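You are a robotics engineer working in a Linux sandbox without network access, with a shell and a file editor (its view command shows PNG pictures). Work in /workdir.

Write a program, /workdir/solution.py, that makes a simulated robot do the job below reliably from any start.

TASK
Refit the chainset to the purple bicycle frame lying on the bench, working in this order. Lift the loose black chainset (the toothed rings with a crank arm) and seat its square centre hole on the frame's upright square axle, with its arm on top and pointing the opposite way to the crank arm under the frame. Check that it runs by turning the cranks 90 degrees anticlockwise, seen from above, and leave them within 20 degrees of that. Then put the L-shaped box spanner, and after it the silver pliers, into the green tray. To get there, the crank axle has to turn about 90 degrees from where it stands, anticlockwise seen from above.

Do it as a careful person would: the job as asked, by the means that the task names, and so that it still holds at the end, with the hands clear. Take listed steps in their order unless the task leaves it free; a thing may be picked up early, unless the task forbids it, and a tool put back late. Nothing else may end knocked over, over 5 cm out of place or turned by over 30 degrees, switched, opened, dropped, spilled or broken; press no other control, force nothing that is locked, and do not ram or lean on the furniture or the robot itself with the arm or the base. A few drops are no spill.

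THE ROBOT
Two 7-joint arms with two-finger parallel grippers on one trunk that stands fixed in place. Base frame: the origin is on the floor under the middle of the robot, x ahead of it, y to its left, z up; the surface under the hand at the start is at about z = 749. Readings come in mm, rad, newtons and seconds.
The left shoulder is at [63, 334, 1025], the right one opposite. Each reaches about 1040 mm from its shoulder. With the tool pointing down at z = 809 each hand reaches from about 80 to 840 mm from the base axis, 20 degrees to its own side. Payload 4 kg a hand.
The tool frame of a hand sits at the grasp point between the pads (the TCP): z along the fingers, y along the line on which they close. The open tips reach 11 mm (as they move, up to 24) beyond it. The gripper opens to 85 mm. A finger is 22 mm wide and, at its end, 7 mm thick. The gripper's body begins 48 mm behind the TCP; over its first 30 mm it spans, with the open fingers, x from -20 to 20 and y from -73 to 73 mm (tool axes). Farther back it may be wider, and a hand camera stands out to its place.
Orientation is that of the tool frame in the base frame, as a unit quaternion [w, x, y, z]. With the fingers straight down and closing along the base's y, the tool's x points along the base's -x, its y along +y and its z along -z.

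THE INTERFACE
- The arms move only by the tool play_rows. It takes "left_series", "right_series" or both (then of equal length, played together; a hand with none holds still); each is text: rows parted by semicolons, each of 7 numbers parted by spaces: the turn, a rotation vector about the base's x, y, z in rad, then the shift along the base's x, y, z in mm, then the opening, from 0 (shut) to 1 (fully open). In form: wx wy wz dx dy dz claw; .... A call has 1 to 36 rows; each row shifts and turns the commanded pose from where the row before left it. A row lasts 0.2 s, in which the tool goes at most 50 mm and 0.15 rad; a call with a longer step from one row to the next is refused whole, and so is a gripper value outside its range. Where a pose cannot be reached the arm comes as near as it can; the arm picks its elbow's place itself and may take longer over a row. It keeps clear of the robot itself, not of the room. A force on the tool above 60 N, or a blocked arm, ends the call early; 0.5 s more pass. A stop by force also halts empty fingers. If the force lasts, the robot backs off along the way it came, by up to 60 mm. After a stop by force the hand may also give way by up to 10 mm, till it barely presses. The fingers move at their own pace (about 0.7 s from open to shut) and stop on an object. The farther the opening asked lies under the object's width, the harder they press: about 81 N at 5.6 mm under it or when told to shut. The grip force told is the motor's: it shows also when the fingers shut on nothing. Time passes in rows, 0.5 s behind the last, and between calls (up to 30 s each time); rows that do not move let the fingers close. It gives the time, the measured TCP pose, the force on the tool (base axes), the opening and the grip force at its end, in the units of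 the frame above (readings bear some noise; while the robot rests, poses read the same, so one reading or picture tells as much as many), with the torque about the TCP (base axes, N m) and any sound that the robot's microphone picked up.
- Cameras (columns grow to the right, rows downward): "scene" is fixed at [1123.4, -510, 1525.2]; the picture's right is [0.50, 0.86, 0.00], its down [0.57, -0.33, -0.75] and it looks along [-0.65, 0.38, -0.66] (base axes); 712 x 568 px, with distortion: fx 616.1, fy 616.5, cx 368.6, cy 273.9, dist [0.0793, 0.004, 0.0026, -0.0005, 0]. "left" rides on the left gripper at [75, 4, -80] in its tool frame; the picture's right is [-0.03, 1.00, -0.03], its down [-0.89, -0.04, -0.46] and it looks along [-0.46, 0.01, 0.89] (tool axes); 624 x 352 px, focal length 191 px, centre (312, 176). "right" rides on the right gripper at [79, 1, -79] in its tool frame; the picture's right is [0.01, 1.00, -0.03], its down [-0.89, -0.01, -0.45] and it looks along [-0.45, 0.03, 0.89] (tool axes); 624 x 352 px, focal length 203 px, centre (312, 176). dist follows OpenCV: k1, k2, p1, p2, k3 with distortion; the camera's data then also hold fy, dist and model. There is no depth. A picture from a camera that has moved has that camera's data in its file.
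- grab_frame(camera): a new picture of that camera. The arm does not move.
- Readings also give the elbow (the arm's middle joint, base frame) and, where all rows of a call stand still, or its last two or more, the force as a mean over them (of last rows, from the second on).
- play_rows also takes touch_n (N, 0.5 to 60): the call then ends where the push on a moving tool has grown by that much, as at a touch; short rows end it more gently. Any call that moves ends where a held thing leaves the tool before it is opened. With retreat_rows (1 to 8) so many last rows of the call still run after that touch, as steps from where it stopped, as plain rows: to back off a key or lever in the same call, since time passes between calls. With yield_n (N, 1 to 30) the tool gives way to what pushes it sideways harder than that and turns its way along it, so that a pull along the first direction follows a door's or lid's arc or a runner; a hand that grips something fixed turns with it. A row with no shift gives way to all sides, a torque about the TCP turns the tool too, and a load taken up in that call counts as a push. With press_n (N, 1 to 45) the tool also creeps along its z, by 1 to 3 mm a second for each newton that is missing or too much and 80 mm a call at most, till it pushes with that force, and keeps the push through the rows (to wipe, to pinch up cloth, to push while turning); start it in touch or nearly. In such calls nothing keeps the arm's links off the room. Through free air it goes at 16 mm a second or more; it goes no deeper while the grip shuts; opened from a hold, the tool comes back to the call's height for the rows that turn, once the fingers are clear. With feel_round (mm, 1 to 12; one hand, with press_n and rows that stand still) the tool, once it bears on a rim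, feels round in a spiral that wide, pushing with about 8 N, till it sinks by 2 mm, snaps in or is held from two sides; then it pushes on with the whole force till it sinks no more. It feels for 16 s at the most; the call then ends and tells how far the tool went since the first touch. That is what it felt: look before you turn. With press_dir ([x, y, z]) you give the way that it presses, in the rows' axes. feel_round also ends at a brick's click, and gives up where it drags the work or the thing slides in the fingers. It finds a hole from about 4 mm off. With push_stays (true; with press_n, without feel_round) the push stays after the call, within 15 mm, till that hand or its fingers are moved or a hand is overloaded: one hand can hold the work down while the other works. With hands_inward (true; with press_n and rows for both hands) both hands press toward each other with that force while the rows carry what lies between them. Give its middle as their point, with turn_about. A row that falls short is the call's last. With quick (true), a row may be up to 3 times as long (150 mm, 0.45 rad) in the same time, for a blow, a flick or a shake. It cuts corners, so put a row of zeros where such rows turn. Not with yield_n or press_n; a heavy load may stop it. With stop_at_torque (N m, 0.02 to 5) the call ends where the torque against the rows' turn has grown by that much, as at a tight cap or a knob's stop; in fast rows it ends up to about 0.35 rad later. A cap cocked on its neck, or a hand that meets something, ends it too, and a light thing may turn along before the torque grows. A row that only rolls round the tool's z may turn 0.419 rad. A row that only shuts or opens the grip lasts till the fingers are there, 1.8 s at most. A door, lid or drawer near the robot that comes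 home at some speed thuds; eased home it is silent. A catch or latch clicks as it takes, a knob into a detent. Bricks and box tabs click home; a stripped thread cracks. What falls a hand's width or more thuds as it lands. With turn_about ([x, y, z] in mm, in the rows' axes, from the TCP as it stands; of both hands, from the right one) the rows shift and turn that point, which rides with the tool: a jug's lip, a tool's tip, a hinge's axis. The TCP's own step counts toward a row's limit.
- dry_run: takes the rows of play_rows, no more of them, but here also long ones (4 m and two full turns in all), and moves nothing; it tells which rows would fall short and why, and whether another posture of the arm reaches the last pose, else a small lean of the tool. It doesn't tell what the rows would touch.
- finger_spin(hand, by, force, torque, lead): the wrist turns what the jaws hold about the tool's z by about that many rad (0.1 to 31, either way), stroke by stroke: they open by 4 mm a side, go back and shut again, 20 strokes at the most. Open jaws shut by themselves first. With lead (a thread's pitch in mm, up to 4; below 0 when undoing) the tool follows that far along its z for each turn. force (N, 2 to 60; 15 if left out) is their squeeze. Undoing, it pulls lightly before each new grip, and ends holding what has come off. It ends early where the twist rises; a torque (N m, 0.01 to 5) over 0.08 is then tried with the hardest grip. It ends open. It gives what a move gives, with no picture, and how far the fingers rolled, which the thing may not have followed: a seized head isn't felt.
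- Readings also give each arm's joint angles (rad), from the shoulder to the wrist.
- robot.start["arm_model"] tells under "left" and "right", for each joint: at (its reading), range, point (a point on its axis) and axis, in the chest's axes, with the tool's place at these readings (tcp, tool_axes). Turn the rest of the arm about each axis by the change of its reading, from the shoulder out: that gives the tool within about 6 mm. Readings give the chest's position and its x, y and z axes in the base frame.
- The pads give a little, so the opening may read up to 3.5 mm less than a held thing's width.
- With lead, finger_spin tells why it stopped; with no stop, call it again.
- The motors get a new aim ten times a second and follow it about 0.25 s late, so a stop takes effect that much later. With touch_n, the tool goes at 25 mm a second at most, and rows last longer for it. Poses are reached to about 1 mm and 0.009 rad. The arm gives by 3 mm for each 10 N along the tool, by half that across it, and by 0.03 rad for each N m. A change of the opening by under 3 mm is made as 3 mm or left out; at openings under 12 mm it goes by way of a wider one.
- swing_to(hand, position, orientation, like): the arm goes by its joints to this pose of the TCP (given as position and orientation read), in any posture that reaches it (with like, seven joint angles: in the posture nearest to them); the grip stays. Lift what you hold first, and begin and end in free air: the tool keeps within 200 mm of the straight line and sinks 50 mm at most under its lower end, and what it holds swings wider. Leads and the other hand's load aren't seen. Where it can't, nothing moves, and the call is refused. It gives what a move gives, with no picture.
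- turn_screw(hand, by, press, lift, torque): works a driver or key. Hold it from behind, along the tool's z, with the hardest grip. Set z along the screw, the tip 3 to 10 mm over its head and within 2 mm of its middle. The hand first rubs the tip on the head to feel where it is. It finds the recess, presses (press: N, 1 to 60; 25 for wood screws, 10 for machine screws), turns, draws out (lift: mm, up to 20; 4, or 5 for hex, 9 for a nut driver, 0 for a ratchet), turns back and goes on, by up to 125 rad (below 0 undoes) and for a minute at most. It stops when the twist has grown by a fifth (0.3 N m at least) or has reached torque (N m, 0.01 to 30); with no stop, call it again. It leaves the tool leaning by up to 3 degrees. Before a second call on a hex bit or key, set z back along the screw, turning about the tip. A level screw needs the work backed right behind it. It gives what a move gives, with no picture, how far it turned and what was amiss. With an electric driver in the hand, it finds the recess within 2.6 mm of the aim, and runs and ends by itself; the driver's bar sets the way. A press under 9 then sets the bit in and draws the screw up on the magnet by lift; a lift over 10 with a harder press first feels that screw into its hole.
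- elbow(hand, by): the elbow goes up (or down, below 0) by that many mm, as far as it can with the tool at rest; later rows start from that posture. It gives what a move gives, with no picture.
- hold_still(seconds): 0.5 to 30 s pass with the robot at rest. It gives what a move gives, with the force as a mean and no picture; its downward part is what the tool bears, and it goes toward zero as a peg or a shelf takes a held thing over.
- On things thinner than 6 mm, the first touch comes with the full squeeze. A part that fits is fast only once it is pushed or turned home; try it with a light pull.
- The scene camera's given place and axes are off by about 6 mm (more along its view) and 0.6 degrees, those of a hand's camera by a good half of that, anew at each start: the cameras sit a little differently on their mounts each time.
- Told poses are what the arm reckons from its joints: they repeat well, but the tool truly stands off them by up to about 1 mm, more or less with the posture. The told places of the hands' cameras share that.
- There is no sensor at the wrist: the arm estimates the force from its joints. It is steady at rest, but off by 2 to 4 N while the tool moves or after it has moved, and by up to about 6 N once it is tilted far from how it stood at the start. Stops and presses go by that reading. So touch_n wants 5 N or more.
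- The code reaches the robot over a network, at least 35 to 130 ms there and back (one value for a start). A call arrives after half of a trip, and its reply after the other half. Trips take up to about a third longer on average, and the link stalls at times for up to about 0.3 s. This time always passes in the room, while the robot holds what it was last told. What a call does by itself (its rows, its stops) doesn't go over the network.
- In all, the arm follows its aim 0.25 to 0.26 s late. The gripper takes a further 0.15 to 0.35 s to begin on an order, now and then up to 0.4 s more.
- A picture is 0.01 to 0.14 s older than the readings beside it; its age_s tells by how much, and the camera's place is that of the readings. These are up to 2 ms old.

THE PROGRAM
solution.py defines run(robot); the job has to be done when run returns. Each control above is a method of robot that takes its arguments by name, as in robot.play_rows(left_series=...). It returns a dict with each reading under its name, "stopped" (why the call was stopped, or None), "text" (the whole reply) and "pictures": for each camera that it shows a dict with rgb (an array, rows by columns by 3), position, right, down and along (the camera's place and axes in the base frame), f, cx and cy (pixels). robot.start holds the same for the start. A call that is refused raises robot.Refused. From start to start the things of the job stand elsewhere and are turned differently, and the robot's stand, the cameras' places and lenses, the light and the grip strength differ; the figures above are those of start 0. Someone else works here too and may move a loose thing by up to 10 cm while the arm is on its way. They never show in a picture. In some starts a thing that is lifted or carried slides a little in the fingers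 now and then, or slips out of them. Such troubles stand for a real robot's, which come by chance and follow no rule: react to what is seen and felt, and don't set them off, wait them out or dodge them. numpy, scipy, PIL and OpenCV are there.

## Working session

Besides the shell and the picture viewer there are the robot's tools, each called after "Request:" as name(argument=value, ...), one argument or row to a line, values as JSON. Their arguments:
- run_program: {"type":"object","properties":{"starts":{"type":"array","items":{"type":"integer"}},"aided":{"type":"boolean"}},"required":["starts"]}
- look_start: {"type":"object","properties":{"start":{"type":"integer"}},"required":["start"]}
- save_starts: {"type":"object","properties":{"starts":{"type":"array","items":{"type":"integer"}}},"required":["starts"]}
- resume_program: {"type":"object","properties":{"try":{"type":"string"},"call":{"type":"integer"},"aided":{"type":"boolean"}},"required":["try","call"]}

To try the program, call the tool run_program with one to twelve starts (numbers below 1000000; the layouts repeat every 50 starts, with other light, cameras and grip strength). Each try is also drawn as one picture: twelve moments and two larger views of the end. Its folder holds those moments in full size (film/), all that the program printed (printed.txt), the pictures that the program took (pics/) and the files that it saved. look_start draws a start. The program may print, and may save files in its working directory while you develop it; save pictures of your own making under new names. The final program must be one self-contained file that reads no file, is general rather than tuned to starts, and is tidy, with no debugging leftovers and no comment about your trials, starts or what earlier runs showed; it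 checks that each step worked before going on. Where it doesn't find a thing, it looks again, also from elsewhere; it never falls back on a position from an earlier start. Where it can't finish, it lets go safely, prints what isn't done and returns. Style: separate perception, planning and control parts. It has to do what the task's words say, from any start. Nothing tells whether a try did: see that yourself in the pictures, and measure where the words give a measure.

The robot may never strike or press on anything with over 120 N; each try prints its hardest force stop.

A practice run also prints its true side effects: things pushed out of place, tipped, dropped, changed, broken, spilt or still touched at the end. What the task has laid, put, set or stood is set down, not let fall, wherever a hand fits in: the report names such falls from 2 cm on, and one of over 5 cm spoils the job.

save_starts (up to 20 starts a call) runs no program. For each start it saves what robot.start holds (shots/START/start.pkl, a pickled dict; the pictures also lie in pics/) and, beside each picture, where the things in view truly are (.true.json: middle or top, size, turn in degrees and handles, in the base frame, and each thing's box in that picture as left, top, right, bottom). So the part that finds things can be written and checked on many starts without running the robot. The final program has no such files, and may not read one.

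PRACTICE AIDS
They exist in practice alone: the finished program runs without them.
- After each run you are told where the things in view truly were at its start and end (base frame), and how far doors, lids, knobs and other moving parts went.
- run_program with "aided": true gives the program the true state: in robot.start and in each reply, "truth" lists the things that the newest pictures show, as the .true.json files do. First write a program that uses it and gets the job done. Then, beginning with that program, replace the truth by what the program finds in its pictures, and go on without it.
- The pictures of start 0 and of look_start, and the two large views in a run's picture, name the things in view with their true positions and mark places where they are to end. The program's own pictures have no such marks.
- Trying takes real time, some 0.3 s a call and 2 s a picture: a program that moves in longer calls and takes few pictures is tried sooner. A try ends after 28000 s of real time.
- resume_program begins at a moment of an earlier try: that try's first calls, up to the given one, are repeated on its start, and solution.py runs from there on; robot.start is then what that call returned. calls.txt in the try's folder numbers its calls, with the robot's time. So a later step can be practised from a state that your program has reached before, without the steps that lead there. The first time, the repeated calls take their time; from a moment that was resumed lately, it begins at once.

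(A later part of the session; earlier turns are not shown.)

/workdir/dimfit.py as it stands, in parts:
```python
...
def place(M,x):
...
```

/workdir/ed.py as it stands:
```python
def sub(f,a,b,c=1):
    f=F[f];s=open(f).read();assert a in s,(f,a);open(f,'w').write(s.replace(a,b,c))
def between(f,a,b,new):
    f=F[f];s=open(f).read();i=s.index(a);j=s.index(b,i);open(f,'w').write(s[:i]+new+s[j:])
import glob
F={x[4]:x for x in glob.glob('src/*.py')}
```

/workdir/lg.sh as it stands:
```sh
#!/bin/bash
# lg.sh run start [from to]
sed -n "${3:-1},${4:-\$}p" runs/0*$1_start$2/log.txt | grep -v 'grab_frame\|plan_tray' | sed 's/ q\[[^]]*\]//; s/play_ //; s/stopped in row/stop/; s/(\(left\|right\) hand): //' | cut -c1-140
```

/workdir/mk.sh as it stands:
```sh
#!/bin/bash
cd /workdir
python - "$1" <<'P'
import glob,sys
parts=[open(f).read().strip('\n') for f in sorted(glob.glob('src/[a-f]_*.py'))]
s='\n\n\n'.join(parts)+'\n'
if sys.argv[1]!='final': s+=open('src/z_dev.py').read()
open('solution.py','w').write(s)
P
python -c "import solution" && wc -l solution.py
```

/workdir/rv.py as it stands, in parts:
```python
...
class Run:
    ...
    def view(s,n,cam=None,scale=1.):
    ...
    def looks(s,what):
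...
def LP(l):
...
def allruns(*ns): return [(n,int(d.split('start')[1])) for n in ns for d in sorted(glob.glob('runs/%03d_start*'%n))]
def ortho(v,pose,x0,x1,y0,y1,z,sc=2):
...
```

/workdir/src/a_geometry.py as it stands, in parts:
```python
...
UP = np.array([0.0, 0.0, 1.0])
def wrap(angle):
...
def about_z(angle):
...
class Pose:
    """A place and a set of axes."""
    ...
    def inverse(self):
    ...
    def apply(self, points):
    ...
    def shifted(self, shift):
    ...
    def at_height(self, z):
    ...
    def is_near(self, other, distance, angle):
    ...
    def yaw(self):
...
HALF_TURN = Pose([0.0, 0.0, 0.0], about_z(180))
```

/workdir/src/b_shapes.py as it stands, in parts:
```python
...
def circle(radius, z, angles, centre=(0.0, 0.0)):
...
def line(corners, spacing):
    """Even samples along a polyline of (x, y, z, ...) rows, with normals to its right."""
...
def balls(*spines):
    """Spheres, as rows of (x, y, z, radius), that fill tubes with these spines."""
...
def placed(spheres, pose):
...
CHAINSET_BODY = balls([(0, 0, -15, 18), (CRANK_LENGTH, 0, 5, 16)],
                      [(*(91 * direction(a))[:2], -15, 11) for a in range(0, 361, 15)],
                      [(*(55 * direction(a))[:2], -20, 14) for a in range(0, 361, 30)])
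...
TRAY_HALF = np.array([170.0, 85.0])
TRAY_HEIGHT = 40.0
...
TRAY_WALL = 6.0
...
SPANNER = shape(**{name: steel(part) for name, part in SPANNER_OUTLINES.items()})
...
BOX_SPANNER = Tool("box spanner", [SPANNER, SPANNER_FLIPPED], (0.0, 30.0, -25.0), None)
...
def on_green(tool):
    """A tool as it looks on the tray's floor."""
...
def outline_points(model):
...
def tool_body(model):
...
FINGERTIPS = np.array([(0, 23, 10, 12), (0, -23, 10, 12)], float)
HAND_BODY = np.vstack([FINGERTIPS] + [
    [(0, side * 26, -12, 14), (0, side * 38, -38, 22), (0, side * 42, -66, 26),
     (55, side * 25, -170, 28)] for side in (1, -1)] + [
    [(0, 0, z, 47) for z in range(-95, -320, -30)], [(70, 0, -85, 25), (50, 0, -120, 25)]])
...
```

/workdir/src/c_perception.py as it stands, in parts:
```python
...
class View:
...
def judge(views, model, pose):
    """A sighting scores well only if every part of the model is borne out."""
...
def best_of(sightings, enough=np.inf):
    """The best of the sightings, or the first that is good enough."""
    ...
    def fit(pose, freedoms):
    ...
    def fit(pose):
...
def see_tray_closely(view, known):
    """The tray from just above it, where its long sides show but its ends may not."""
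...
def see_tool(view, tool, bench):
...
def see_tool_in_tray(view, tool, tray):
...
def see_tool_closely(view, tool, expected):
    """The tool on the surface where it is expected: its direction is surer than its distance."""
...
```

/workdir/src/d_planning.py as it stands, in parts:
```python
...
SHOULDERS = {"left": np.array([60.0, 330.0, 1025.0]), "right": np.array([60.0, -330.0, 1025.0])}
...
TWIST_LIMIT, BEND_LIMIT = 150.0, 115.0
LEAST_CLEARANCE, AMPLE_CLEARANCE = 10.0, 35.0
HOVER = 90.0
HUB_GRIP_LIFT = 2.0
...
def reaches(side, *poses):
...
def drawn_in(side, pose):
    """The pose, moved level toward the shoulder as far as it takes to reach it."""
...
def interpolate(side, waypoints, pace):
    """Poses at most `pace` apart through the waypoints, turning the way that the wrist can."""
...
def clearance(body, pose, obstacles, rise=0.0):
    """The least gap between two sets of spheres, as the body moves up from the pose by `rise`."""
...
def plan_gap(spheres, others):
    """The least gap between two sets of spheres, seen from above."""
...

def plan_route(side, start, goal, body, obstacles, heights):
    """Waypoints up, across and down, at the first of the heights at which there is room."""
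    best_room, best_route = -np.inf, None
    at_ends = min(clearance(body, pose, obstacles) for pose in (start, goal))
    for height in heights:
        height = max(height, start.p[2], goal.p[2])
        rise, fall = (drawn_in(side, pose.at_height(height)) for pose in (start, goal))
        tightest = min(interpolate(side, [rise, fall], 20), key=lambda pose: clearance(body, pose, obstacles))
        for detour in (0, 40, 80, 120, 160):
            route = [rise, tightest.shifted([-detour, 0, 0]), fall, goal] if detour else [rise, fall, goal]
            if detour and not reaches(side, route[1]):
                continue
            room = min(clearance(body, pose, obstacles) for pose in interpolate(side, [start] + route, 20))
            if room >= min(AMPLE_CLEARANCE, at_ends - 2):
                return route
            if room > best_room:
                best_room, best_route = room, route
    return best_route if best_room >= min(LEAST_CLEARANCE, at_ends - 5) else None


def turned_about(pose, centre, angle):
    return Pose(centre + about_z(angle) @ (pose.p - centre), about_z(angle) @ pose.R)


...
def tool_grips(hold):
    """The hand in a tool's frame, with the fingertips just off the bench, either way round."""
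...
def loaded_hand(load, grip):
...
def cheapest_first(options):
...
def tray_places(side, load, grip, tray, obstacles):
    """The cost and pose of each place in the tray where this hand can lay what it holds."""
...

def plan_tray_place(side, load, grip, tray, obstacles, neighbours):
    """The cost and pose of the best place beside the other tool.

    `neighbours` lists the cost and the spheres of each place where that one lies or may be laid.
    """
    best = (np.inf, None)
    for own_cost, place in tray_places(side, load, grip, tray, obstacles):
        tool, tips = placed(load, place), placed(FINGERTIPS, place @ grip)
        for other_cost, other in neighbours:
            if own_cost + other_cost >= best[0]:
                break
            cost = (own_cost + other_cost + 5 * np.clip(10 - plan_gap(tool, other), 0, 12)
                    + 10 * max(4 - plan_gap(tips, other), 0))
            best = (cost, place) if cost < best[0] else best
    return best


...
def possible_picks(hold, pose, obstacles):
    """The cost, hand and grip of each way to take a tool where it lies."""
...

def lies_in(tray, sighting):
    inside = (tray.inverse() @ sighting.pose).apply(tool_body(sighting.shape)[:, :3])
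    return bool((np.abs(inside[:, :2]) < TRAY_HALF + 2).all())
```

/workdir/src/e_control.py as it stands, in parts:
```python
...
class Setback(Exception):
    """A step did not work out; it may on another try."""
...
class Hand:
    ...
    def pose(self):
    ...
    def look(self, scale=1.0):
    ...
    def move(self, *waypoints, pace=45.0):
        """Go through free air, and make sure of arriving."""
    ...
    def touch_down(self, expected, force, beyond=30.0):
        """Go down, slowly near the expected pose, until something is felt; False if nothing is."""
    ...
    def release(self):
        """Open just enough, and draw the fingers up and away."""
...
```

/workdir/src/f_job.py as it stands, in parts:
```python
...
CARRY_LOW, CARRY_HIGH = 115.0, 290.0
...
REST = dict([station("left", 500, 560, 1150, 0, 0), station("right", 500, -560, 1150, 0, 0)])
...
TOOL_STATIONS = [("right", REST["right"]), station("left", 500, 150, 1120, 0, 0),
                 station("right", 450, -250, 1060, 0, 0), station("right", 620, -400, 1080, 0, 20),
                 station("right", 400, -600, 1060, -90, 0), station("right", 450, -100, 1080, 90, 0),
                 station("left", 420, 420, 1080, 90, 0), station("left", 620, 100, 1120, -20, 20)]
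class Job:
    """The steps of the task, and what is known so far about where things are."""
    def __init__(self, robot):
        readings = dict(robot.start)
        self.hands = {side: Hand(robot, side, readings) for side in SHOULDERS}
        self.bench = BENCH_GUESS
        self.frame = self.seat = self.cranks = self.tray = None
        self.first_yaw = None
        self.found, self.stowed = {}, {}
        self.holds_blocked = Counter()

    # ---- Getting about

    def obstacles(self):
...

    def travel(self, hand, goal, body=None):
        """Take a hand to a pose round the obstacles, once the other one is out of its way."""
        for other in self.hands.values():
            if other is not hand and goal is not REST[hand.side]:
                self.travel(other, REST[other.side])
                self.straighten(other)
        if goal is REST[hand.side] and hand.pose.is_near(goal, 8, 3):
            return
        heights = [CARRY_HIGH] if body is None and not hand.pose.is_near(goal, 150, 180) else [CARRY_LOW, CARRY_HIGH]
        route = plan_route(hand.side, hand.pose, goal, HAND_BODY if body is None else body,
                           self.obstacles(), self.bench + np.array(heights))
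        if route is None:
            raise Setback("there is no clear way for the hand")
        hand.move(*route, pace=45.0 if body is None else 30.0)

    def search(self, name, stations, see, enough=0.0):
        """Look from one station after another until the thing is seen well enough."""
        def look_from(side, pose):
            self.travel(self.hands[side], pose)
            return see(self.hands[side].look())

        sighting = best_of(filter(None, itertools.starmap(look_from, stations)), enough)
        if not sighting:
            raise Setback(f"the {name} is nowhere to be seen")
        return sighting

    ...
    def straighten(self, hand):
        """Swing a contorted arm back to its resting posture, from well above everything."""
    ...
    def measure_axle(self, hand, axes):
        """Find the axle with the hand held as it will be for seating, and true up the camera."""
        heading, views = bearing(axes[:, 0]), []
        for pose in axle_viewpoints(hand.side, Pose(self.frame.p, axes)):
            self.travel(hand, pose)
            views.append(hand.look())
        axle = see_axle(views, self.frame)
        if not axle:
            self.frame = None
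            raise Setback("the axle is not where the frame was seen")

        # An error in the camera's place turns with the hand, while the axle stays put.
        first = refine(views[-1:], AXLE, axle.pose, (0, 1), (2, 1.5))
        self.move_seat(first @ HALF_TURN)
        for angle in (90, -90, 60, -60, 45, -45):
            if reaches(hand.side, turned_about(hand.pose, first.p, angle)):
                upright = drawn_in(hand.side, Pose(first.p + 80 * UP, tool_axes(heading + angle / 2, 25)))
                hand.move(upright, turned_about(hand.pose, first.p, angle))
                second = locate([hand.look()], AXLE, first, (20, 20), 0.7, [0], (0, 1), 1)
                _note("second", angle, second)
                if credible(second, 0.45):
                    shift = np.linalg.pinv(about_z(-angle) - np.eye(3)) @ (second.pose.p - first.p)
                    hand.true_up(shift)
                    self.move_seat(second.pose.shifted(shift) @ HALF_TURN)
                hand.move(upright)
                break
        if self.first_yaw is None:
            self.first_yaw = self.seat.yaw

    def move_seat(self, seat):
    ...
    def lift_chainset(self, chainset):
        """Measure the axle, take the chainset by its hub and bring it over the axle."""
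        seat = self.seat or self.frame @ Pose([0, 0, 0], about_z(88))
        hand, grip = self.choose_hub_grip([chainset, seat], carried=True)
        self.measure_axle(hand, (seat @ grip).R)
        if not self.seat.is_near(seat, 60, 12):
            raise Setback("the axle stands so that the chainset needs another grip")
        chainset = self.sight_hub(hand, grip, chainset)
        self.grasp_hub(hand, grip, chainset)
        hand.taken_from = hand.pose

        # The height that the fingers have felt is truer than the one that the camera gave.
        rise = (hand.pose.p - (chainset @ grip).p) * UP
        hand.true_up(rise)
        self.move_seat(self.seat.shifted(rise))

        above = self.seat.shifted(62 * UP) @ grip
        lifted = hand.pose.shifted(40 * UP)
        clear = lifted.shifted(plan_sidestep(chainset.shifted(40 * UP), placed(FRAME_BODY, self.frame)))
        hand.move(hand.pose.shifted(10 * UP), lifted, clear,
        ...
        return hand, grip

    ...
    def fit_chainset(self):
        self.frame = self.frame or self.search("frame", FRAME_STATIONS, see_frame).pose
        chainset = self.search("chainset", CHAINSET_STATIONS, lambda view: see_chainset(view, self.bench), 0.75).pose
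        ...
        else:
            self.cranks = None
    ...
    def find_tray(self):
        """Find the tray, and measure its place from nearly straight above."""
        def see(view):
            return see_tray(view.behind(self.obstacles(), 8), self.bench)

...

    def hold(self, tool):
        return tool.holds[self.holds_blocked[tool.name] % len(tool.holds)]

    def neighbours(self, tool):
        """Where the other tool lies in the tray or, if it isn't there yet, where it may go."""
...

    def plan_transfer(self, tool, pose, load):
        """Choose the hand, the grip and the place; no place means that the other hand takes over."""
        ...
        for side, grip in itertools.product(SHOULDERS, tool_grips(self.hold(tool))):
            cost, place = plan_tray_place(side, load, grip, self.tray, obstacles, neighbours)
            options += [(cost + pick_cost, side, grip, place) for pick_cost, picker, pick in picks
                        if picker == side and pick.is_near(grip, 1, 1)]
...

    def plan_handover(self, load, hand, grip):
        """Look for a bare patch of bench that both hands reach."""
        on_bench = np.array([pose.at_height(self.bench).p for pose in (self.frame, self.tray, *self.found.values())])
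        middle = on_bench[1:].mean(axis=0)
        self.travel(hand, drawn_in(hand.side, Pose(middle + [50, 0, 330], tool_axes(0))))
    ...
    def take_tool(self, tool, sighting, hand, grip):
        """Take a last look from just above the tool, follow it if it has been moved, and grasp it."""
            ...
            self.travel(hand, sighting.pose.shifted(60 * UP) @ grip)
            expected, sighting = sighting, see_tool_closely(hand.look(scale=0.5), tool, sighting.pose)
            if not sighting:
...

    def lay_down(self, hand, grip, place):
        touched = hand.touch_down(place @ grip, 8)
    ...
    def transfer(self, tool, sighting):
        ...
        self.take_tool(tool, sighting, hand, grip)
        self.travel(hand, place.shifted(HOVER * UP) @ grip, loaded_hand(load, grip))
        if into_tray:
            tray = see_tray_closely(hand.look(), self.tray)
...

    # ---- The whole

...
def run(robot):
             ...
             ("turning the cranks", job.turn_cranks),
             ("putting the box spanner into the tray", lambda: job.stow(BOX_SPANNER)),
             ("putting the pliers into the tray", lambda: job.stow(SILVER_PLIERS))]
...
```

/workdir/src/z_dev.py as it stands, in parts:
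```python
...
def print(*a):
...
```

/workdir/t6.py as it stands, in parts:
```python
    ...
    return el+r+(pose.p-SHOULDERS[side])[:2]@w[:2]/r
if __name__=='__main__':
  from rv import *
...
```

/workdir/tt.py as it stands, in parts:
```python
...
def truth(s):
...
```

```bash
cd /workdir && cat > rt.py <<'E'
from rv import *
class FakeRobot: start={}
def job_of(r):
    fr=LP(r.looks('see_frame')[0][1]);ax=LP(r.looks('see_axle')[0][1])
    job=Job(FakeRobot);job.frame=fr;job.move_seat(ax@HALF_TURN);job.cranks=job.seat@Pose([0,0,0],about_z(92))
    job.tray=LP(r.looks('see_tray')[0][1]).at_height(job.bench)
    return job
if __name__=='__main__':
  ims=[]
  for n,s in allruns(13,15,16,18)[int(sys.argv[1]):int(sys.argv[2])]:
    r=Run(n,s);job=job_of(r);c,l=[x for x in r.looks('see_tool') if LP(x[1])][0];sp=LP(l).at_height(job.bench)
    v=r.view(c);si=best_of(judge([v],m,LP(l)) for m in BOX_SPANNER.shapes)
    job.found['box spanner']=sp
    load=tool_body(si.shape);side,grip,place=job.plan_transfer(BOX_SPANNER,sp,load)
    if place is None: print(s,'handover');continue
    start=sp@grip
    if hasattr(job,'plan_carry'): route=job.plan_carry(side,start,place.shifted(HOVER*UP)@grip,loaded_hand(load,grip))
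    else: route=plan_route(side,start,place.shifted(HOVER*UP)@grip,loaded_hand(load,grip),job.obstacles(),job.bench+np.array([115,290]))
    poses=interpolate(side,[start]+route,30)
    sc=.5;x0,x1,y0,y1=150,800,-400,500
    ct=r.looks('see_tray')[0][0]
    im=ortho(v,Pose([0,0,0]),x0,x1,y0,y1,job.bench,sc);im2=ortho(r.view(ct),Pose([0,0,0]),x0,x1,y0,y1,job.bench,sc);im[:int(450*sc)]=im2[:int(450*sc)]
    px=lambda p:(int((p[0]-x0)*sc),int((y1-p[1])*sc))
    for b in placed(CHAINSET_BODY,job.cranks): cv2.circle(im,px(b),int(b[3]*sc),(0,0,255),1)
    for i,p in enumerate(poses):
        t=p@grip.inverse();q=t.apply([(116,0,0),(-79,0,0),(-79,50 if si.shape is SPANNER else -50,0)])
        if i%2==0: cv2.polylines(im,[np.array([px(a) for a in q])],False,(255,100,0) if i>8 else (0,200,255),1)
        cv2.circle(im,px(p.p),2,(0,255,0),-1)
    nn=job.frame.R[:,0];e=sp.p-35*nn;tt=np.cross(UP,nn);cv2.line(im,px(e-300*tt),px(e+800*tt),(255,0,255),1)
    cv2.putText(im,'%d h%d'%(s,max(p.p[2] for p in poses)-job.bench),(5,15),0,.5,(0,255,255),2)
    print(s,side,'min depth after row 8',round(min((p.p-e)@nn for p in poses[8:])),'rows',len(poses),'h',round(max(p.p[2] for p in poses)-job.bench))
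    ims.append(im)
  while len(ims)%5: ims.append(ims[0]*0)
  cv2.imwrite('v/rt.png',np.vstack([np.hstack(ims[i:i+5]) for i in range(0,len(ims),5)]))
E
python3 rt.py 0 10
```

```text
0 left min depth after row 8 38 rows 30 h 118
2 left min depth after row 8 42 rows 27 h 118
29 left min depth after row 8 35 rows 22 h 118
37 left min depth after row 8 41 rows 33 h 118
4 left min depth after row 8 42 rows 24 h 118
5 left min depth after row 8 38 rows 29 h 118
10 left min depth after row 8 24 rows 24 h 118
11 left min depth after row 8 49 rows 18 h 118
12 left min depth after row 8 21 rows 35 h 118
13 left min depth after row 8 46 rows 28 h 118
```

View /workdir/v/rt.png

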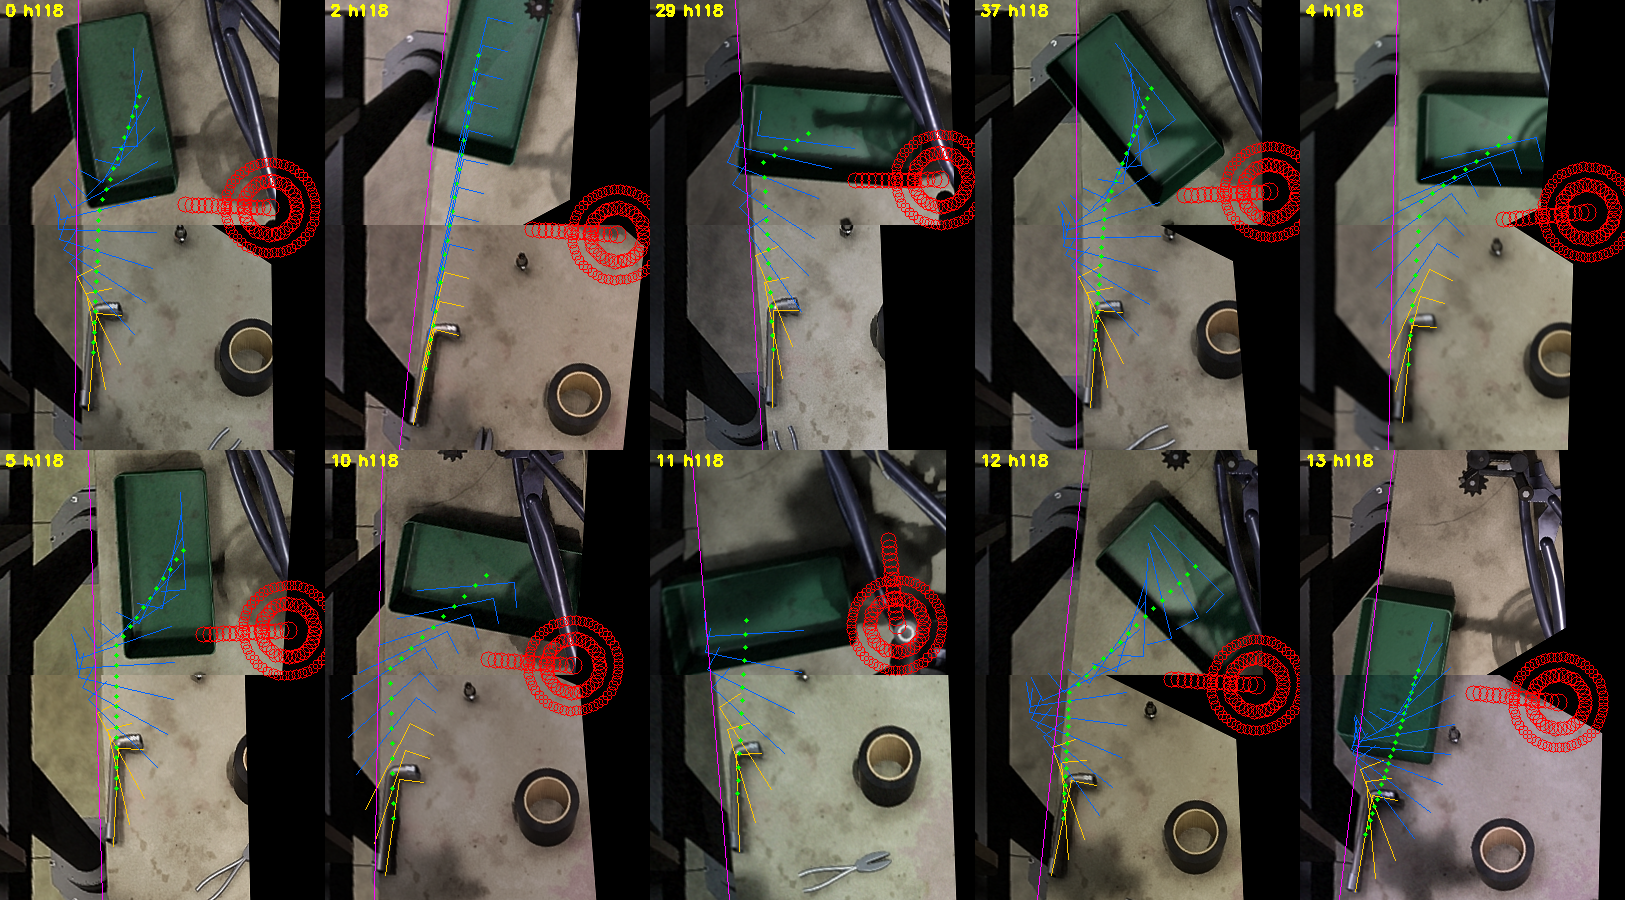

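```bash
cd /workdir && cat > t13.py <<'E'
from rt import *
for n,s in allruns(13,15,16,18):
    r=Run(n,s)
    try: job=job_of(r)
    except Exception as e: continue
    T=truth(s%50);F=job.frame.inverse()
    f=lambda k:F.apply(T[k].get('middle') or T[k].get('top'))[:2].round() if k in T else None
    sp=[LP(x[1]) for x in r.looks('see_tool') if LP(x[1])][0]
    print(s,round(job.frame.yaw),'spanner',F.apply(sp.p)[:2].round(),round(wrap(sp.yaw-job.frame.yaw)),'pliers',f('pliers'),'bolt',f('crank bolt'),'tray',F.apply(job.tray.p)[:2].round(),'tape',f('duct tape'),'pedal',f('spare pedal'))
print(list(T))
E
python3 t13.py
```

```text
Traceback (most recent call last):
  File "/workdir/t13.py", line 9, in <module>
    print(s,round(job.frame.yaw),'spanner',F.apply(sp.p)[:2].round(),round(wrap(sp.yaw-job.frame.yaw)),'pliers',f('pliers'),'bolt',f('crank bolt'),'tray',F.apply(job.tray.p)[:2].round(),'tape',f('duct tape'),'pedal',f('spare pedal'))
                                                                                                                ~^^^^^^^^^^
  File "/workdir/t13.py", line 7, in <lambda>
    f=lambda k:F.apply(T[k].get('middle') or T[k].get('top'))[:2].round() if k in T else None
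               ~~~~~~~^^^^^^^^^^^^^^^^^^^^^^^^^^^^^^^^^^^^^^^
  File "<string>", line 67, in apply
ValueError: matmul: Input operand 0 does not have enough dimensions (has 0, gufunc core with signature (n?,k),(k,m?)->(n?,m?) requires 1)
```

```bash
cd /workdir && python3 -c "
from tt import *
for k,v in truth(3).items(): print(k,{a:b for a,b in v.items() if a!='name'})" | cut -c1-170
```

```text
crank axle {'centre': [743.0, 58.0, 810.0], 'handles': [[751.0, -35.0, 783.0]], 'moves': 'turns', 'axis': [0.0, 0.0, 1.0], 'pivot': [739.0, 98.0, 858.0], 'now': 4.4, 'shu
box spanner {'centre': [408.0, -226.0, 755.0], 'size': [209.0, 24.0, 64.0], 'yaw': -93.0, 'tilt': 95, 'foot_top_z': [739.0, 771.0], 'box': [256, 297, 386, 337]}
tool tray {'centre': [504.0, 176.0, 762.0], 'size': [340.0, 170.0, 40.0], 'yaw': -168.0, 'tilt': 0, 'foot_top_z': [742.0, 782.0], 'box': [496, 256, 705, 470]}
pliers {'centre': [595.0, -471.0, 747.0], 'size': [30.0, 190.0, 11.0], 'yaw': -80.0, 'tilt': 0, 'foot_top_z': [741.0, 753.0], 'box': [137, 373, 160, 493]}
crank bolt {'centre': [539.0, 1.0, 754.0], 'size': [24.0, 24.0, 23.0], 'yaw': -93.0, 'tilt': 0, 'foot_top_z': [742.0, 765.0], 'box': [467, 375, 484, 390]}
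swing arm {'centre': [744.0, 340.0, 846.0], 'moves': 'turns', 'axis': [0.0, 0.0, -1.0], 'pivot': [806.0, 165.0, 853.0], 'now': -0.0, 'shut_open': [0.0, 4.0], 'box': [645,
```

```bash
cd /workdir && sed -i "s/T\[k\].get('middle') or T\[k\].get('top')/T[k]['centre']/" t13.py && python3 t13.py
```

```text
0 0 spanner [-352. -292.] -94 pliers [-136. -521.] bolt [-179.  -68.] tray [-293.  216.] tape [ -43. -320.] pedal None
2 -6 spanner [-352. -306.] -97 pliers [-224. -503.] bolt [-186.  -78.] tray [-286.  323.] tape [ -47. -347.] pedal None
29 3 spanner [-353. -321.] -94 pliers [-320. -570.] bolt [-189.  -89.] tray [-208.  131.] tape None pedal None
37 0 spanner [-351. -316.] -94 pliers [-284. -517.] bolt [-200.  -84.] tray [-261.  187.] tape [ -90. -311.] pedal None
4 -1 spanner [-354. -311.] -94 pliers [-225. -602.] bolt [-182.  -88.] tray [-159.  171.] tape [ -57. -318.] pedal None
5 2 spanner [-353. -305.] -94 pliers [-116. -473.] bolt [-183.  -92.] tray [-235.  165.] tape None pedal None
10 -1 spanner [-355. -310.] -97 pliers [-138. -571.] bolt [-196.  -80.] tray [-161.  201.] tape [ -46. -310.] pedal None
11 5 spanner [-345. -310.] -93 pliers [-144. -483.] bolt [-196.  -91.] tray [-255.   68.] tape [ -47. -302.] pedal None
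12 -6 spanner [-356. -306.] -96 pliers [-133. -504.] bolt [-203.  -83.] tray [-155.  192.] tape [ -88. -331.] pedal None
13 -7 spanner [-351. -309.] -94 pliers [-165. -543.] bolt [-198. -100.] tray [-316.   43.] tape [ -71. -330.] pedal None
14 -4 spanner [-351. -316.] -94 pliers [-240. -588.] bolt [-202.  -84.] tray [-224.   61.] tape None pedal None
15 1 spanner [-348. -323.] -94 pliers [-144. -440.] bolt [-205.  -99.] tray [-216.  176.] tape [-101. -331.] pedal None
6 -1 spanner [-341. -315.] -93 pliers [-189. -500.] bolt [-180. -102.] tray [-99. 133.] tape [ -65. -349.] pedal None
7 0 spanner [-354. -311.] -94 pliers [-181. -212.] bolt [-182.  -97.] tray [-147.  165.] tape [ -74. -315.] pedal None
8 5 spanner [-350. -313.] -94 pliers [-127. -552.] bolt [-187. -100.] tray [-178.  153.] tape [ -46. -352.] pedal None
9 -6 spanner [-356. -311.] -94 pliers [-250. -627.] bolt [-198. -103.] tray [-196.  153.] tape [ -74. -311.] pedal None
16 -2 spanner [-355. -311.] -96 pliers [-252. -630.] bolt [-192. -105.] tray [-153.  156.] tape None pedal None
17 2 spanner [-349. -298.] -93 pliers [ -68. -459.] bolt [-200.  -71.] tray [-231.  151.] tape None pedal None
18 -3 spanner [-351. -315.] -94 pliers [-128. -579.] bolt [-185.  -88.] tray [-191.   71.] tape [ -44. -352.] pedal None
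19 3 spanner [-345. -328.] -93 pliers [-281. -542.] bolt [-194.  -99.] tray [-102.  167.] tape None pedal None
20 -2 spanner [-353. -307.] -95 pliers [-214. -608.] bolt [-191.  -94.] tray [-139.  171.] tape None pedal None
21 -4 spanner [-362. -308.] -92 pliers [-161. -483.] bolt [-211.  -88.] tray [-145.  161.] tape [ -75. -341.] pedal None
22 0 spanner [-352. -309.] -93 pliers [-174. -569.] bolt [-192.  -85.] tray [-195.   47.] tape [ -98. -324.] pedal None
23 -7 spanner [-351. -310.] -94 pliers [-256. -495.] bolt [-197.  -80.] tray [-129.  159.] tape [ -85. -329.] pedal None
24 -7 spanner [-349. -313.] -94 pliers [-282. -610.] bolt [-193.  -84.] tray [-153.  132.] tape [ -46. -325.] pedal None
25 1 spanner [-342. -318.] -93 pliers [-101. -534.] bolt [-190.  -94.] tray [-277.  345.] tape None pedal None
61 4 spanner [-347. -307.] -94 pliers [-142. -484.] bolt [-195.  -92.] tray [-254.   76.] tape [ -45. -303.] pedal None
65 1 spanner [-350. -310.] -94 pliers [-142. -438.] bolt [-203.  -96.] tray [-213.  178.] tape [ -98. -329.] pedal None
26 -5 spanner [-350. -312.] -95 pliers [-225. -594.] bolt [-177.  -94.] tray [-116.  161.] tape None pedal None
27 1 spanner [-348. -303.] -94 pliers [-198. -571.] bolt [-203.  -67.] tray [-224.  368.] tape [ -92. -324.] pedal None
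28 -4 spanner [-349. -319.] -96 pliers [-123. -593.] bolt [-203.  -90.] tray [-138.   99.] tape None pedal None
30 4 spanner [-350. -317.] -94 pliers [-164. -465.] bolt [-200. -103.] tray [-210.  186.] tape None pedal None
31 -6 spanner [-353. -310.] -96 pliers [-287. -619.] bolt [-201.  -91.] tray [-278.  287.] tape [ -65. -342.] pedal None
32 1 spanner [-352. -314.] -94 pliers [-211. -587.] bolt [-200.  -85.] tray [-198.  188.] tape None pedal None
33 -7 spanner [-350. -315.] -96 pliers [-221. -292.] bolt [-198.  -80.] tray [-216.  227.] tape [ -60. -354.] pedal None
34 2 spanner [-347. -315.] -95 pliers [-228. -526.] bolt [-190.  -87.] tray [-114.  147.] tape [ -56. -323.] pedal None
36 -6 spanner [-347. -310.] -94 pliers [-324. -570.] bolt [-190.  -81.] tray [-168.  147.] tape None pedal None
38 -3 spanner [-354. -313.] -95 pliers [-103. -517.] bolt [-199. -100.] tray [-169.  146.] tape [ -52. -318.] pedal None
39 -7 spanner [-355. -312.] -95 pliers [-181. -630.] bolt [-198.  -97.] tray [-251.  347.] tape [ -53. -319.] pedal None
['crank axle', 'box spanner', 'tool tray', 'pliers', 'crank bolt', 'swing arm', 'chainset', 'duct tape']
```

```bash
cd /workdir && cp -r src src_bak_024 && python3 - <<'E'
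from ed import *
sub('d','LEAST_CLEARANCE, AMPLE_CLEARANCE = 10.0, 35.0\n','LEAST_CLEARANCE, ROUTE_CLEARANCE, AMPLE_CLEARANCE = 10.0, 26.0, 35.0\nEDGE_MARGIN = 65.0\n')
between('d','def plan_route(','def turned_about(','''def crossings(side, rise, fall, tightest):
    """Level ways between two poses: the straight one, then those that swerve ever more toward the robot."""
    yield [rise, fall]
    for swerve, like, aside in itertools.product(range(0, 161, 20), (rise, tightest, fall), (0, 40, -40)):
        via = Pose(tightest.p + [-swerve, aside, 0], like.R)
        if reaches(side, via):
            yield [rise, via, fall]


def plan_route(side, start, goal, body, obstacles, heights):
    """Waypoints up, across and down, at the first of the heights at which there is room."""
    ends = [(end, clearance(body, end, obstacles)) for end in (start, goal)]

    def spare_room(pose, wanted=ROUTE_CLEARANCE):
        near_ends = [room - 4 + 0.2 * np.hypot(*(pose.p - end.p)[:2]) for end, room in ends]
        return clearance(body, pose, obstacles) - min(wanted, *near_ends)

    narrow = []
    for height in heights:
        height = max(height, start.p[2], goal.p[2])
        rise, fall = (drawn_in(side, pose.at_height(height)) for pose in (start, goal))
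        for crossing in crossings(side, rise, fall, min(interpolate(side, [rise, fall], 20), key=spare_room)):
            poses = interpolate(side, [start, *crossing, goal], 20)
            lack = -min(map(spare_room, poses))
            if lack <= 0:
                return [*crossing, goal]
            if all(spare_room(pose, LEAST_CLEARANCE) >= 0 for pose in poses):
                narrow.append((lack, [*crossing, goal]))
    return next((route for _, route in cheapest_first(narrow)), None)


def plan_lift(side, start, inward, on_bench):
    """Waypoints that take a tool off the bench and away from its edge, which may be by the outermost known point."""
    step = max((on_bench @ inward).min() + EDGE_MARGIN - start.p @ inward, 0.0)
    return [start.shifted(12 * UP), drawn_in(side, start.shifted(55 * UP + step * inward))]


''')
between('d','def plan_tray_place(','        tool, tips = ','''def plan_tray_place(side, load, yaw, grip, tray, obstacles, neighbours):
    """The cost and pose of the best place, beside the other tool, for a load that now lies at this yaw.

    `neighbours` lists the cost and the spheres of each place where the other lies or may be laid.
    """
    best = (np.inf, None)
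    places = cheapest_first((cost + 0.06 * abs(wrap(place.yaw - yaw)), place)
                            for cost, place in tray_places(side, load, grip, tray, obstacles))
    for own_cost, place in places:
''')
sub('d','def lies_in(','''def has_finger_room(tray, hand, others):
    """Whether the fingers, in the tray, would be clear of its walls and of the other things in it."""
    sweep = placed(balls(FINGERTIPS), tray.inverse() @ hand)
    return (bool((np.abs(sweep[:, :2]) + sweep[:, 3:] < TRAY_HALF - TRAY_WALL).all())
            and all(plan_gap(sweep, other) > -4 for other in others))


def lies_in(''')
sub('f','plan_tray_place(side, load, grip,','plan_tray_place(side, load, pose.yaw, grip,')
between('f','    def travel(','    def search(','''    def on_bench(self):
        """Points that are known to be on the bench."""
        return np.array([pose.at_height(self.bench).p for pose in (self.frame, self.tray, *self.found.values())])

    def route(self, side, start, goal, body, heights):
        route = plan_route(side, start, goal, body, self.obstacles(), self.bench + np.array(heights))
        if route is None:
            raise Setback("there is no clear way for the hand")
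        return route

    def travel(self, hand, goal):
        """Take an empty hand to a pose round the obstacles, once the other one is out of its way."""
        for other in self.hands.values():
            if other is not hand and goal is not REST[hand.side]:
                self.travel(other, REST[other.side])
                self.straighten(other)
        if goal is not REST[hand.side] or not hand.pose.is_near(goal, 8, 3):
            heights = [CARRY_LOW, CARRY_HIGH] if hand.pose.is_near(goal, 150, 180) else [CARRY_HIGH]
            hand.move(*self.route(hand.side, hand.pose, goal, HAND_BODY, heights))

    def plan_carry(self, side, start, goal, body):
        lift = plan_lift(side, start, self.frame.R[:, 0], self.on_bench())
        return lift + self.route(side, lift[-1], goal, body, [CARRY_LOW, CARRY_HIGH])

''')
sub('f','''        on_bench = np.array([pose.at_height(self.bench).p for pose in (self.frame, self.tray, *self.found.values())])
        middle''','''        on_bench = self.on_bench()
        middle''')
sub('f','''        self.travel(hand, place.shifted(HOVER * UP) @ grip, loaded_hand(load, grip))
''','''        above = place.shifted(HOVER * UP) @ grip
        hand.move(*self.plan_carry(side, hand.pose, above, loaded_hand(load, grip)), pace=30.0)
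''')
E
time python3 rt.py 0 39 | awk '{printf "%s:%s/%s/%s  ",$1,$8,$10,$12}'; python3 rt.py 0 10 >/dev/null
```

```text
0:65/24/118  2:72/29/118  29:86/23/118  37:100/24/118  4:50/27/118  5:96/24/118  10:84/26/118  11:110/21/118  12:69/37/118  13:41/20/118  14:96/22/118  15:101/25/118  6:70/32/118  7:75/27/118  8:88/29/118  9:100/29/118  16:33/26/118  17:101/23/118  18:68/23/118  19:44/27/118  20:65/25/118  21:101/27/118  22:104/18/118  23:30/27/118  24:101/27/118  25:69/29/118  61:97/27/118  65:101/24/118  26:71/33/118  27:100/45/118  28:92/28/118  30:98/32/118  31:84/27/118  32:102/25/118  33:101/29/118  34:63/25/118  Traceback (most recent call last):
  File "/workdir/rt.py", line 11, in <module>
    r=Run(n,s);job=job_of(r);c,l=[x for x in r.looks('see_tool') if LP(x[1])][0];sp=LP(l).at_height(job.bench)
                   ~~~~~~^^^
  File "/workdir/rt.py", line 6, in job_of
    job.tray=LP(r.looks('see_tray')[0][1]).at_height(job.bench)
                ~~~~~~~~~~~~~~~~~~~^^^
IndexError: list index out of range

real	1m23.938s
user	1m23.774s
sys	0m0.376s
```

View /workdir/v/rt.png

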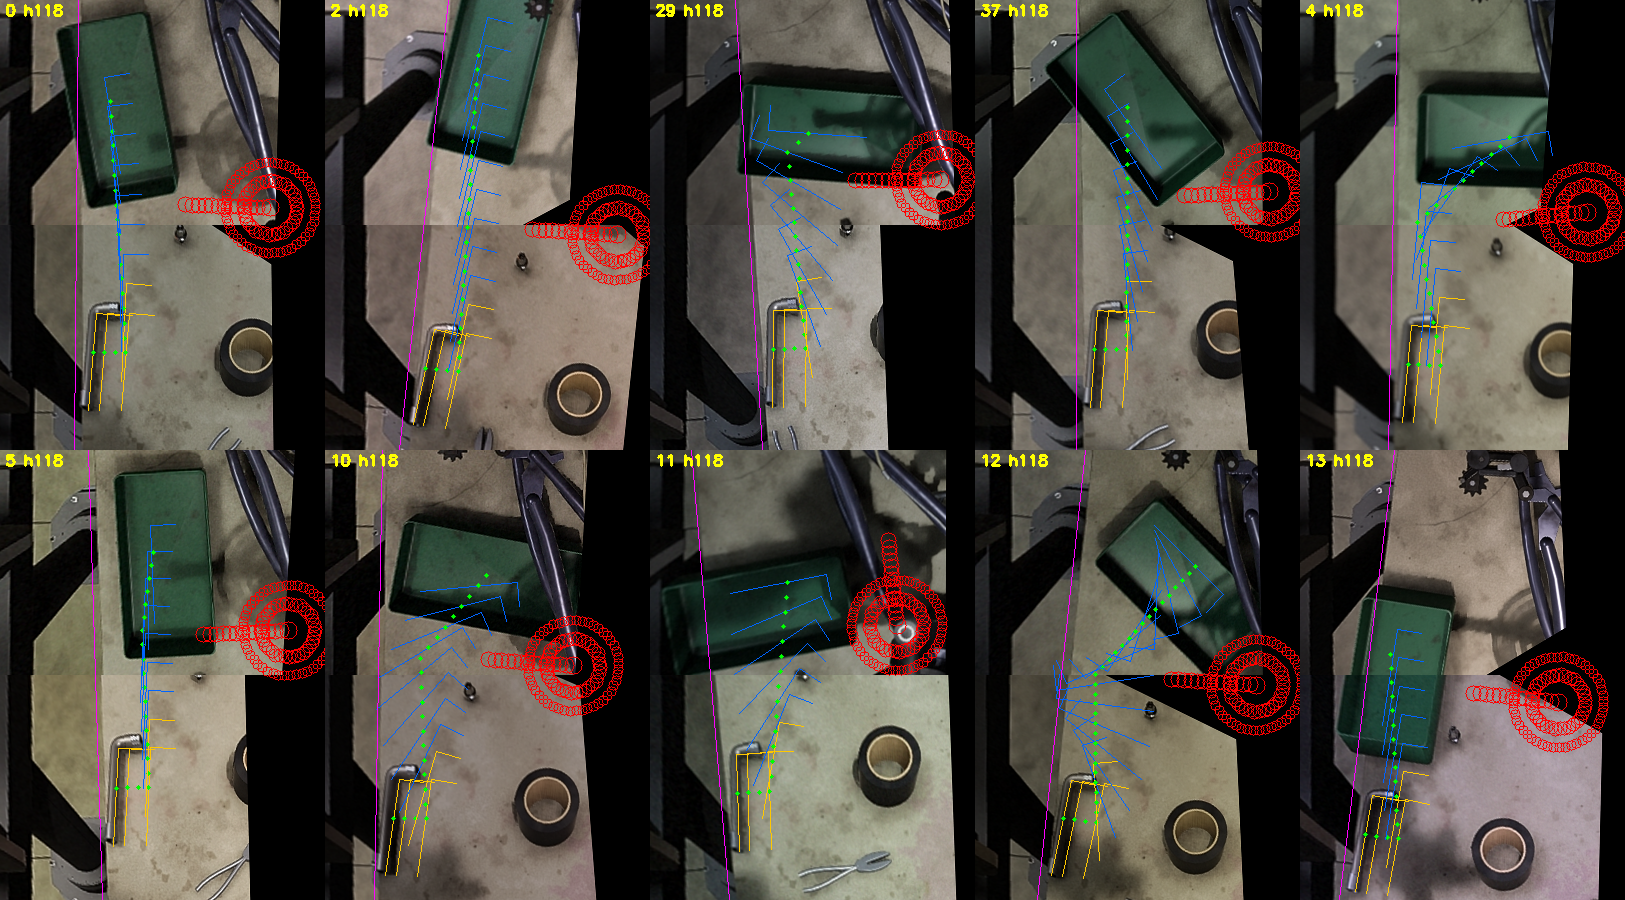

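```bash
cd /workdir && python3 - <<'E'
from ed import *
between('d','def plan_lift(','def turned_about(','''def plan_lift(side, start, inward, on_bench, hemmed_in):
    """Waypoints that take a tool up and away from the bench's edge, which may be by the outermost known point."""
    step = max((on_bench @ inward).min() + EDGE_MARGIN - start.p @ inward, 0.0)
    raised = start.shifted((TRAY_HEIGHT + 15) * UP)
    return [raised if hemmed_in else start.shifted(12 * UP), drawn_in(side, raised.shifted(step * inward))]


''')
s=open('src/d_planning.py').read()
s=s[:s.index('def has_finger_room')]+'''def beyond_rim(tray, sighting):
    """How far each point of a tool's outline lies outside the tray, seen from above."""
    points = (tray.inverse() @ sighting.pose).apply(outline_points(sighting.shape))
    return (np.abs(points[:, :2]) - TRAY_HALF).max(axis=1)


def lies_in(tray, sighting):
    return beyond_rim(tray, sighting).max() < 2


def has_finger_room(tray, pose, hold, others):
    """Whether the fingers, taking a tool in the tray, keep clear of its walls and of the others in it."""
    sweep = placed(balls(FINGERTIPS), tray.inverse() @ pose @ tool_grips(hold)[0])
    return ((np.abs(sweep[:, :2]) + sweep[:, 3:] < TRAY_HALF - TRAY_WALL).all()
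            and all(plan_gap(sweep, other) > -4 for other in others))
'''
open('src/d_planning.py','w').write(s)
between('f','    def plan_carry(','    def search(','')
between('f','    def hold(self, tool):','    def neighbours(','''    def picks(self, tool, sighting):
        """The ways to take a tool, at another place along it after each grasp that was blocked."""
        holds = [hold for hold in tool.holds if not lies_in(self.tray, sighting)
                 or has_finger_room(self.tray, sighting.pose, hold, self.stowed.values())]
        if not holds:
            return []
        return possible_picks(holds[self.holds_blocked[tool.name] % len(holds)], sighting.pose, self.obstacles())

''')
between('f','    def plan_transfer(','            options += [(cost + pick_cost, side','''    def plan_transfer(self, tool, sighting, load):
        """Choose the hand, the grip and the place; no place means that the other hand takes over."""
        picks = self.picks(tool, sighting)
        if not picks:
            raise Setback(f"no hand can get at the {tool.name}")
        obstacles, neighbours, options = self.obstacles(), self.neighbours(tool), []
        for side, grip in itertools.product(SHOULDERS, tool_grips(picks[0][2].p[0])):
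            cost, place = plan_tray_place(side, load, sighting.pose.yaw, grip, self.tray, obstacles, neighbours)
''')
between('f','    def lay_down(','    # ---- The whole','''    def carry(self, hand, sighting, goal, body):
        by_tray = beyond_rim(self.tray, sighting).min() < EDGE_MARGIN
        lift = plan_lift(hand.side, hand.pose, self.frame.R[:, 0], self.on_bench(), by_tray)
        hand.move(*lift, *self.route(hand.side, lift[-1], goal, body, [CARRY_LOW, CARRY_HIGH]), pace=30.0)

    def lay_down(self, hand, grip, place):
        hand.move(place.shifted(55 * UP) @ grip, pace=20.0)
        touched = hand.touch_down(place @ grip, 8)
        if not touched or hand.pose.p[2] > (place @ grip).p[2] + TRAY_HEIGHT - 8:
            raise Setback("the tool did not come down where it should")
        self.tool_lifted = False
        hand.release()

    def transfer(self, tool, sighting):
        """Move a tool into the tray, or to where the other hand can; returns how it lies there."""
        load = tool_body(tool.squeezed or sighting.shape)
        side, grip, place = self.plan_transfer(tool, sighting, load)
        hand, into_tray = self.hands[side], place is not None
        place = place or self.plan_handover(load, hand, grip)
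        self.take_tool(on_green(tool) if lies_in(self.tray, sighting) else tool, sighting, hand, grip)
        self.carry(hand, sighting, place.shifted(HOVER * UP) @ grip, loaded_hand(load, grip))
        if into_tray:
            tray = see_tray_closely(hand.look(), self.tray)
            if not tray or not tray.pose.is_near(self.tray, 20, 6):
                raise Setback("the tray is no longer where it was seen")
            place, self.tray = tray.pose @ self.tray.inverse() @ place, tray.pose
        self.lay_down(hand, grip, place)
        return see_tool_closely(hand.look(scale=0.5), on_green(tool) if into_tray else tool, place)

    def stow(self, tool):
        """Get a tool into the tray. One that fell in is taken up and set down, if the fingers fit."""
        def see(view):
            seen = see_tool(view, tool, self.bench)
            if seen and not lies_in(self.tray, seen) and self.picks(tool, seen):
                return seen
            return see_tool_in_tray(view, tool, self.tray)

        self.find_tray()
        sighting = None
        for _ in range(4):
            sighting = sighting or self.search(tool.name, TOOL_STATIONS, see)
            fell, self.tool_lifted = self.tool_lifted, False
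            if lies_in(self.tray, sighting) and not (fell and self.picks(tool, sighting)):
                self.stowed[tool.name] = placed(tool_body(sighting.shape), self.tray.inverse() @ sighting.pose)
                return
            self.found.setdefault(tool.name, sighting.pose)
            sighting = self.transfer(tool, sighting)
        raise Setback(f"the {tool.name} does not stay in the tray")

''')
sub('f','''            raise
        hand.taken_from = hand.pose
''','''            raise
        hand.taken_from, self.tool_lifted = hand.pose, True
''')
sub('f','''        self.holds_blocked = Counter()
''','''        self.holds_blocked = Counter()
        self.tool_lifted = False
''')
E
./mk.sh; ./lg.sh 23 56 | tail -32
```

```text
1607 solution.py
187 t364 l n30 {'touch_n': 6} (519.2 -69.7 781.6 y31.3 t0.1) op42.4 F[1.5, -0.9, 3.5] stop 18 the force on t 
188 t364 l n1  (519.2 -69.8 785.1 y31.3 t0.2) op42.4 F[1.5, 0.1, 0.9]  
189 t366 l n2  (519.2 -69.8 785.0 y31.3 t0.2) op18.4 F[2.1, 0.1, 0.9]  
190 t368 l n10  (519.4 -68.9 1054.3 y31.3 t0.2) op28.1 F[-0.9, -1.7, 2.5]  thud
191 t370 l n2  (518.6 -69.3 1054.4 y31.3 t0.2) op0.0 F[0.4, -0.2, 0.0]  
PRINT Setback: the left arm stopped: FORCED Pleft row 5/27
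192 t371 l n2  (518.6 -69.3 1054.4 y31.3 t0.2) op0.0 F[0.3, -0.3, 0.0]  
193 t372 l n2  (518.6 -69.3 1054.4 y31.3 t0.2) op15.9 F[0.4, -0.3, 0.0]  
194 t374 l n5  (497.0 -49.9 1144.0 y31.3 t0.2) op15.9 F[-0.2, -1.5, 2.0]  
195 t376 l n2  (497.0 -49.8 1143.9 y31.3 t0.2) op85.3 F[-0.4, -1.3, 2.0]  
196 t377 r n2  (500.0 -559.5 1149.5 y-0.1 t0.4) op85.3 F[1.0, 0.0, -2.2]  
197 t379 l n11  (539.9 334.2 1130.1 y0.2 t0.2) op85.3 F[0.6, -2.7, 2.0]  
    see_tray -> (607.5 273.8 764.3 y44.5 t0.0) s=0.72  0.2s
    see_tool -> (511.0 -82.2 764.3 y-152.4 t0.0) s=0.89  6.8s
200 t391 l n17  (528.3 -73.5 848.8 y27.4 t0.2) op85.3 F[0.8, -2.3, 3.6]  
    see_tool_closely -> (509.7 -75.5 764.3 y-154.1 t0.0) s=0.92  0.4s
202 t392 l n2  (527.8 -66.4 835.9 y25.9 t0.2) op85.3 F[1.3, -1.5, 1.1]  
203 t394 l n2  (527.8 -66.4 835.8 y25.9 t0.2) op43.2 F[1.4, -1.5, 1.2]  
204 t398 l n31 {'touch_n': 6} (527.5 -66.8 781.6 y25.9 t0.2) op43.2 F[0.8, -0.2, 3.3] stop 20 the force on t 
205 t399 l n1  (527.7 -66.8 784.9 y25.9 t0.2) op43.2 F[1.5, -1.3, 0.3]  
206 t401 l n2  (528.0 -66.8 785.1 y25.8 t0.4) op18.1 F[0.0, -2.4, 3.1]  
207 t407 l n27  (541.1 250.0 882.1 y44.4 t0.3) op18.1 F[2.0, -0.5, -0.4]  
    see_tray_closely -> (607.6 273.7 764.3 y43.6 t0.0) s=0.42  0.1s
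209 t408 l n3  (540.6 251.5 848.1 y43.8 t0.2) op18.1 F[0.8, -1.0, -0.4]  
210 t411 l n32 {'touch_n': 8} (541.4 250.7 809.3 y43.6 t0.3) op18.1 F[1.5, -2.3, 0.9] stop 12 the force on t 
211 t412 l n23 {'touch_n': 12} (540.6 251.2 809.4 y43.5 t0.4) op18.1 F[1.5, -1.7, 0.6] stop 3 the force on th 
212 t414 l n2  (540.1 251.8 809.4 y43.5 t0.3) op34.0 F[2.3, -2.3, 1.8]  
213 t415 l n4  (539.2 252.2 899.3 y43.5 t0.3) op33.5 F[1.0, -2.4, -0.2]  
214 t416 l n2  (539.3 252.3 899.3 y43.5 t0.3) op85.3 F[0.7, -2.3, -0.5]  
    see_tool_closely -> (532.6 242.9 767.3 y-136.0 t0.0) s=0.76  1.5s
PRINT Done: putting the pliers into the tray
216 t421 l n14  (500.0 560.3 1149.9 y-0.2 t0.4) op85.3 F[3.5, -2.7, 1.7]  
```

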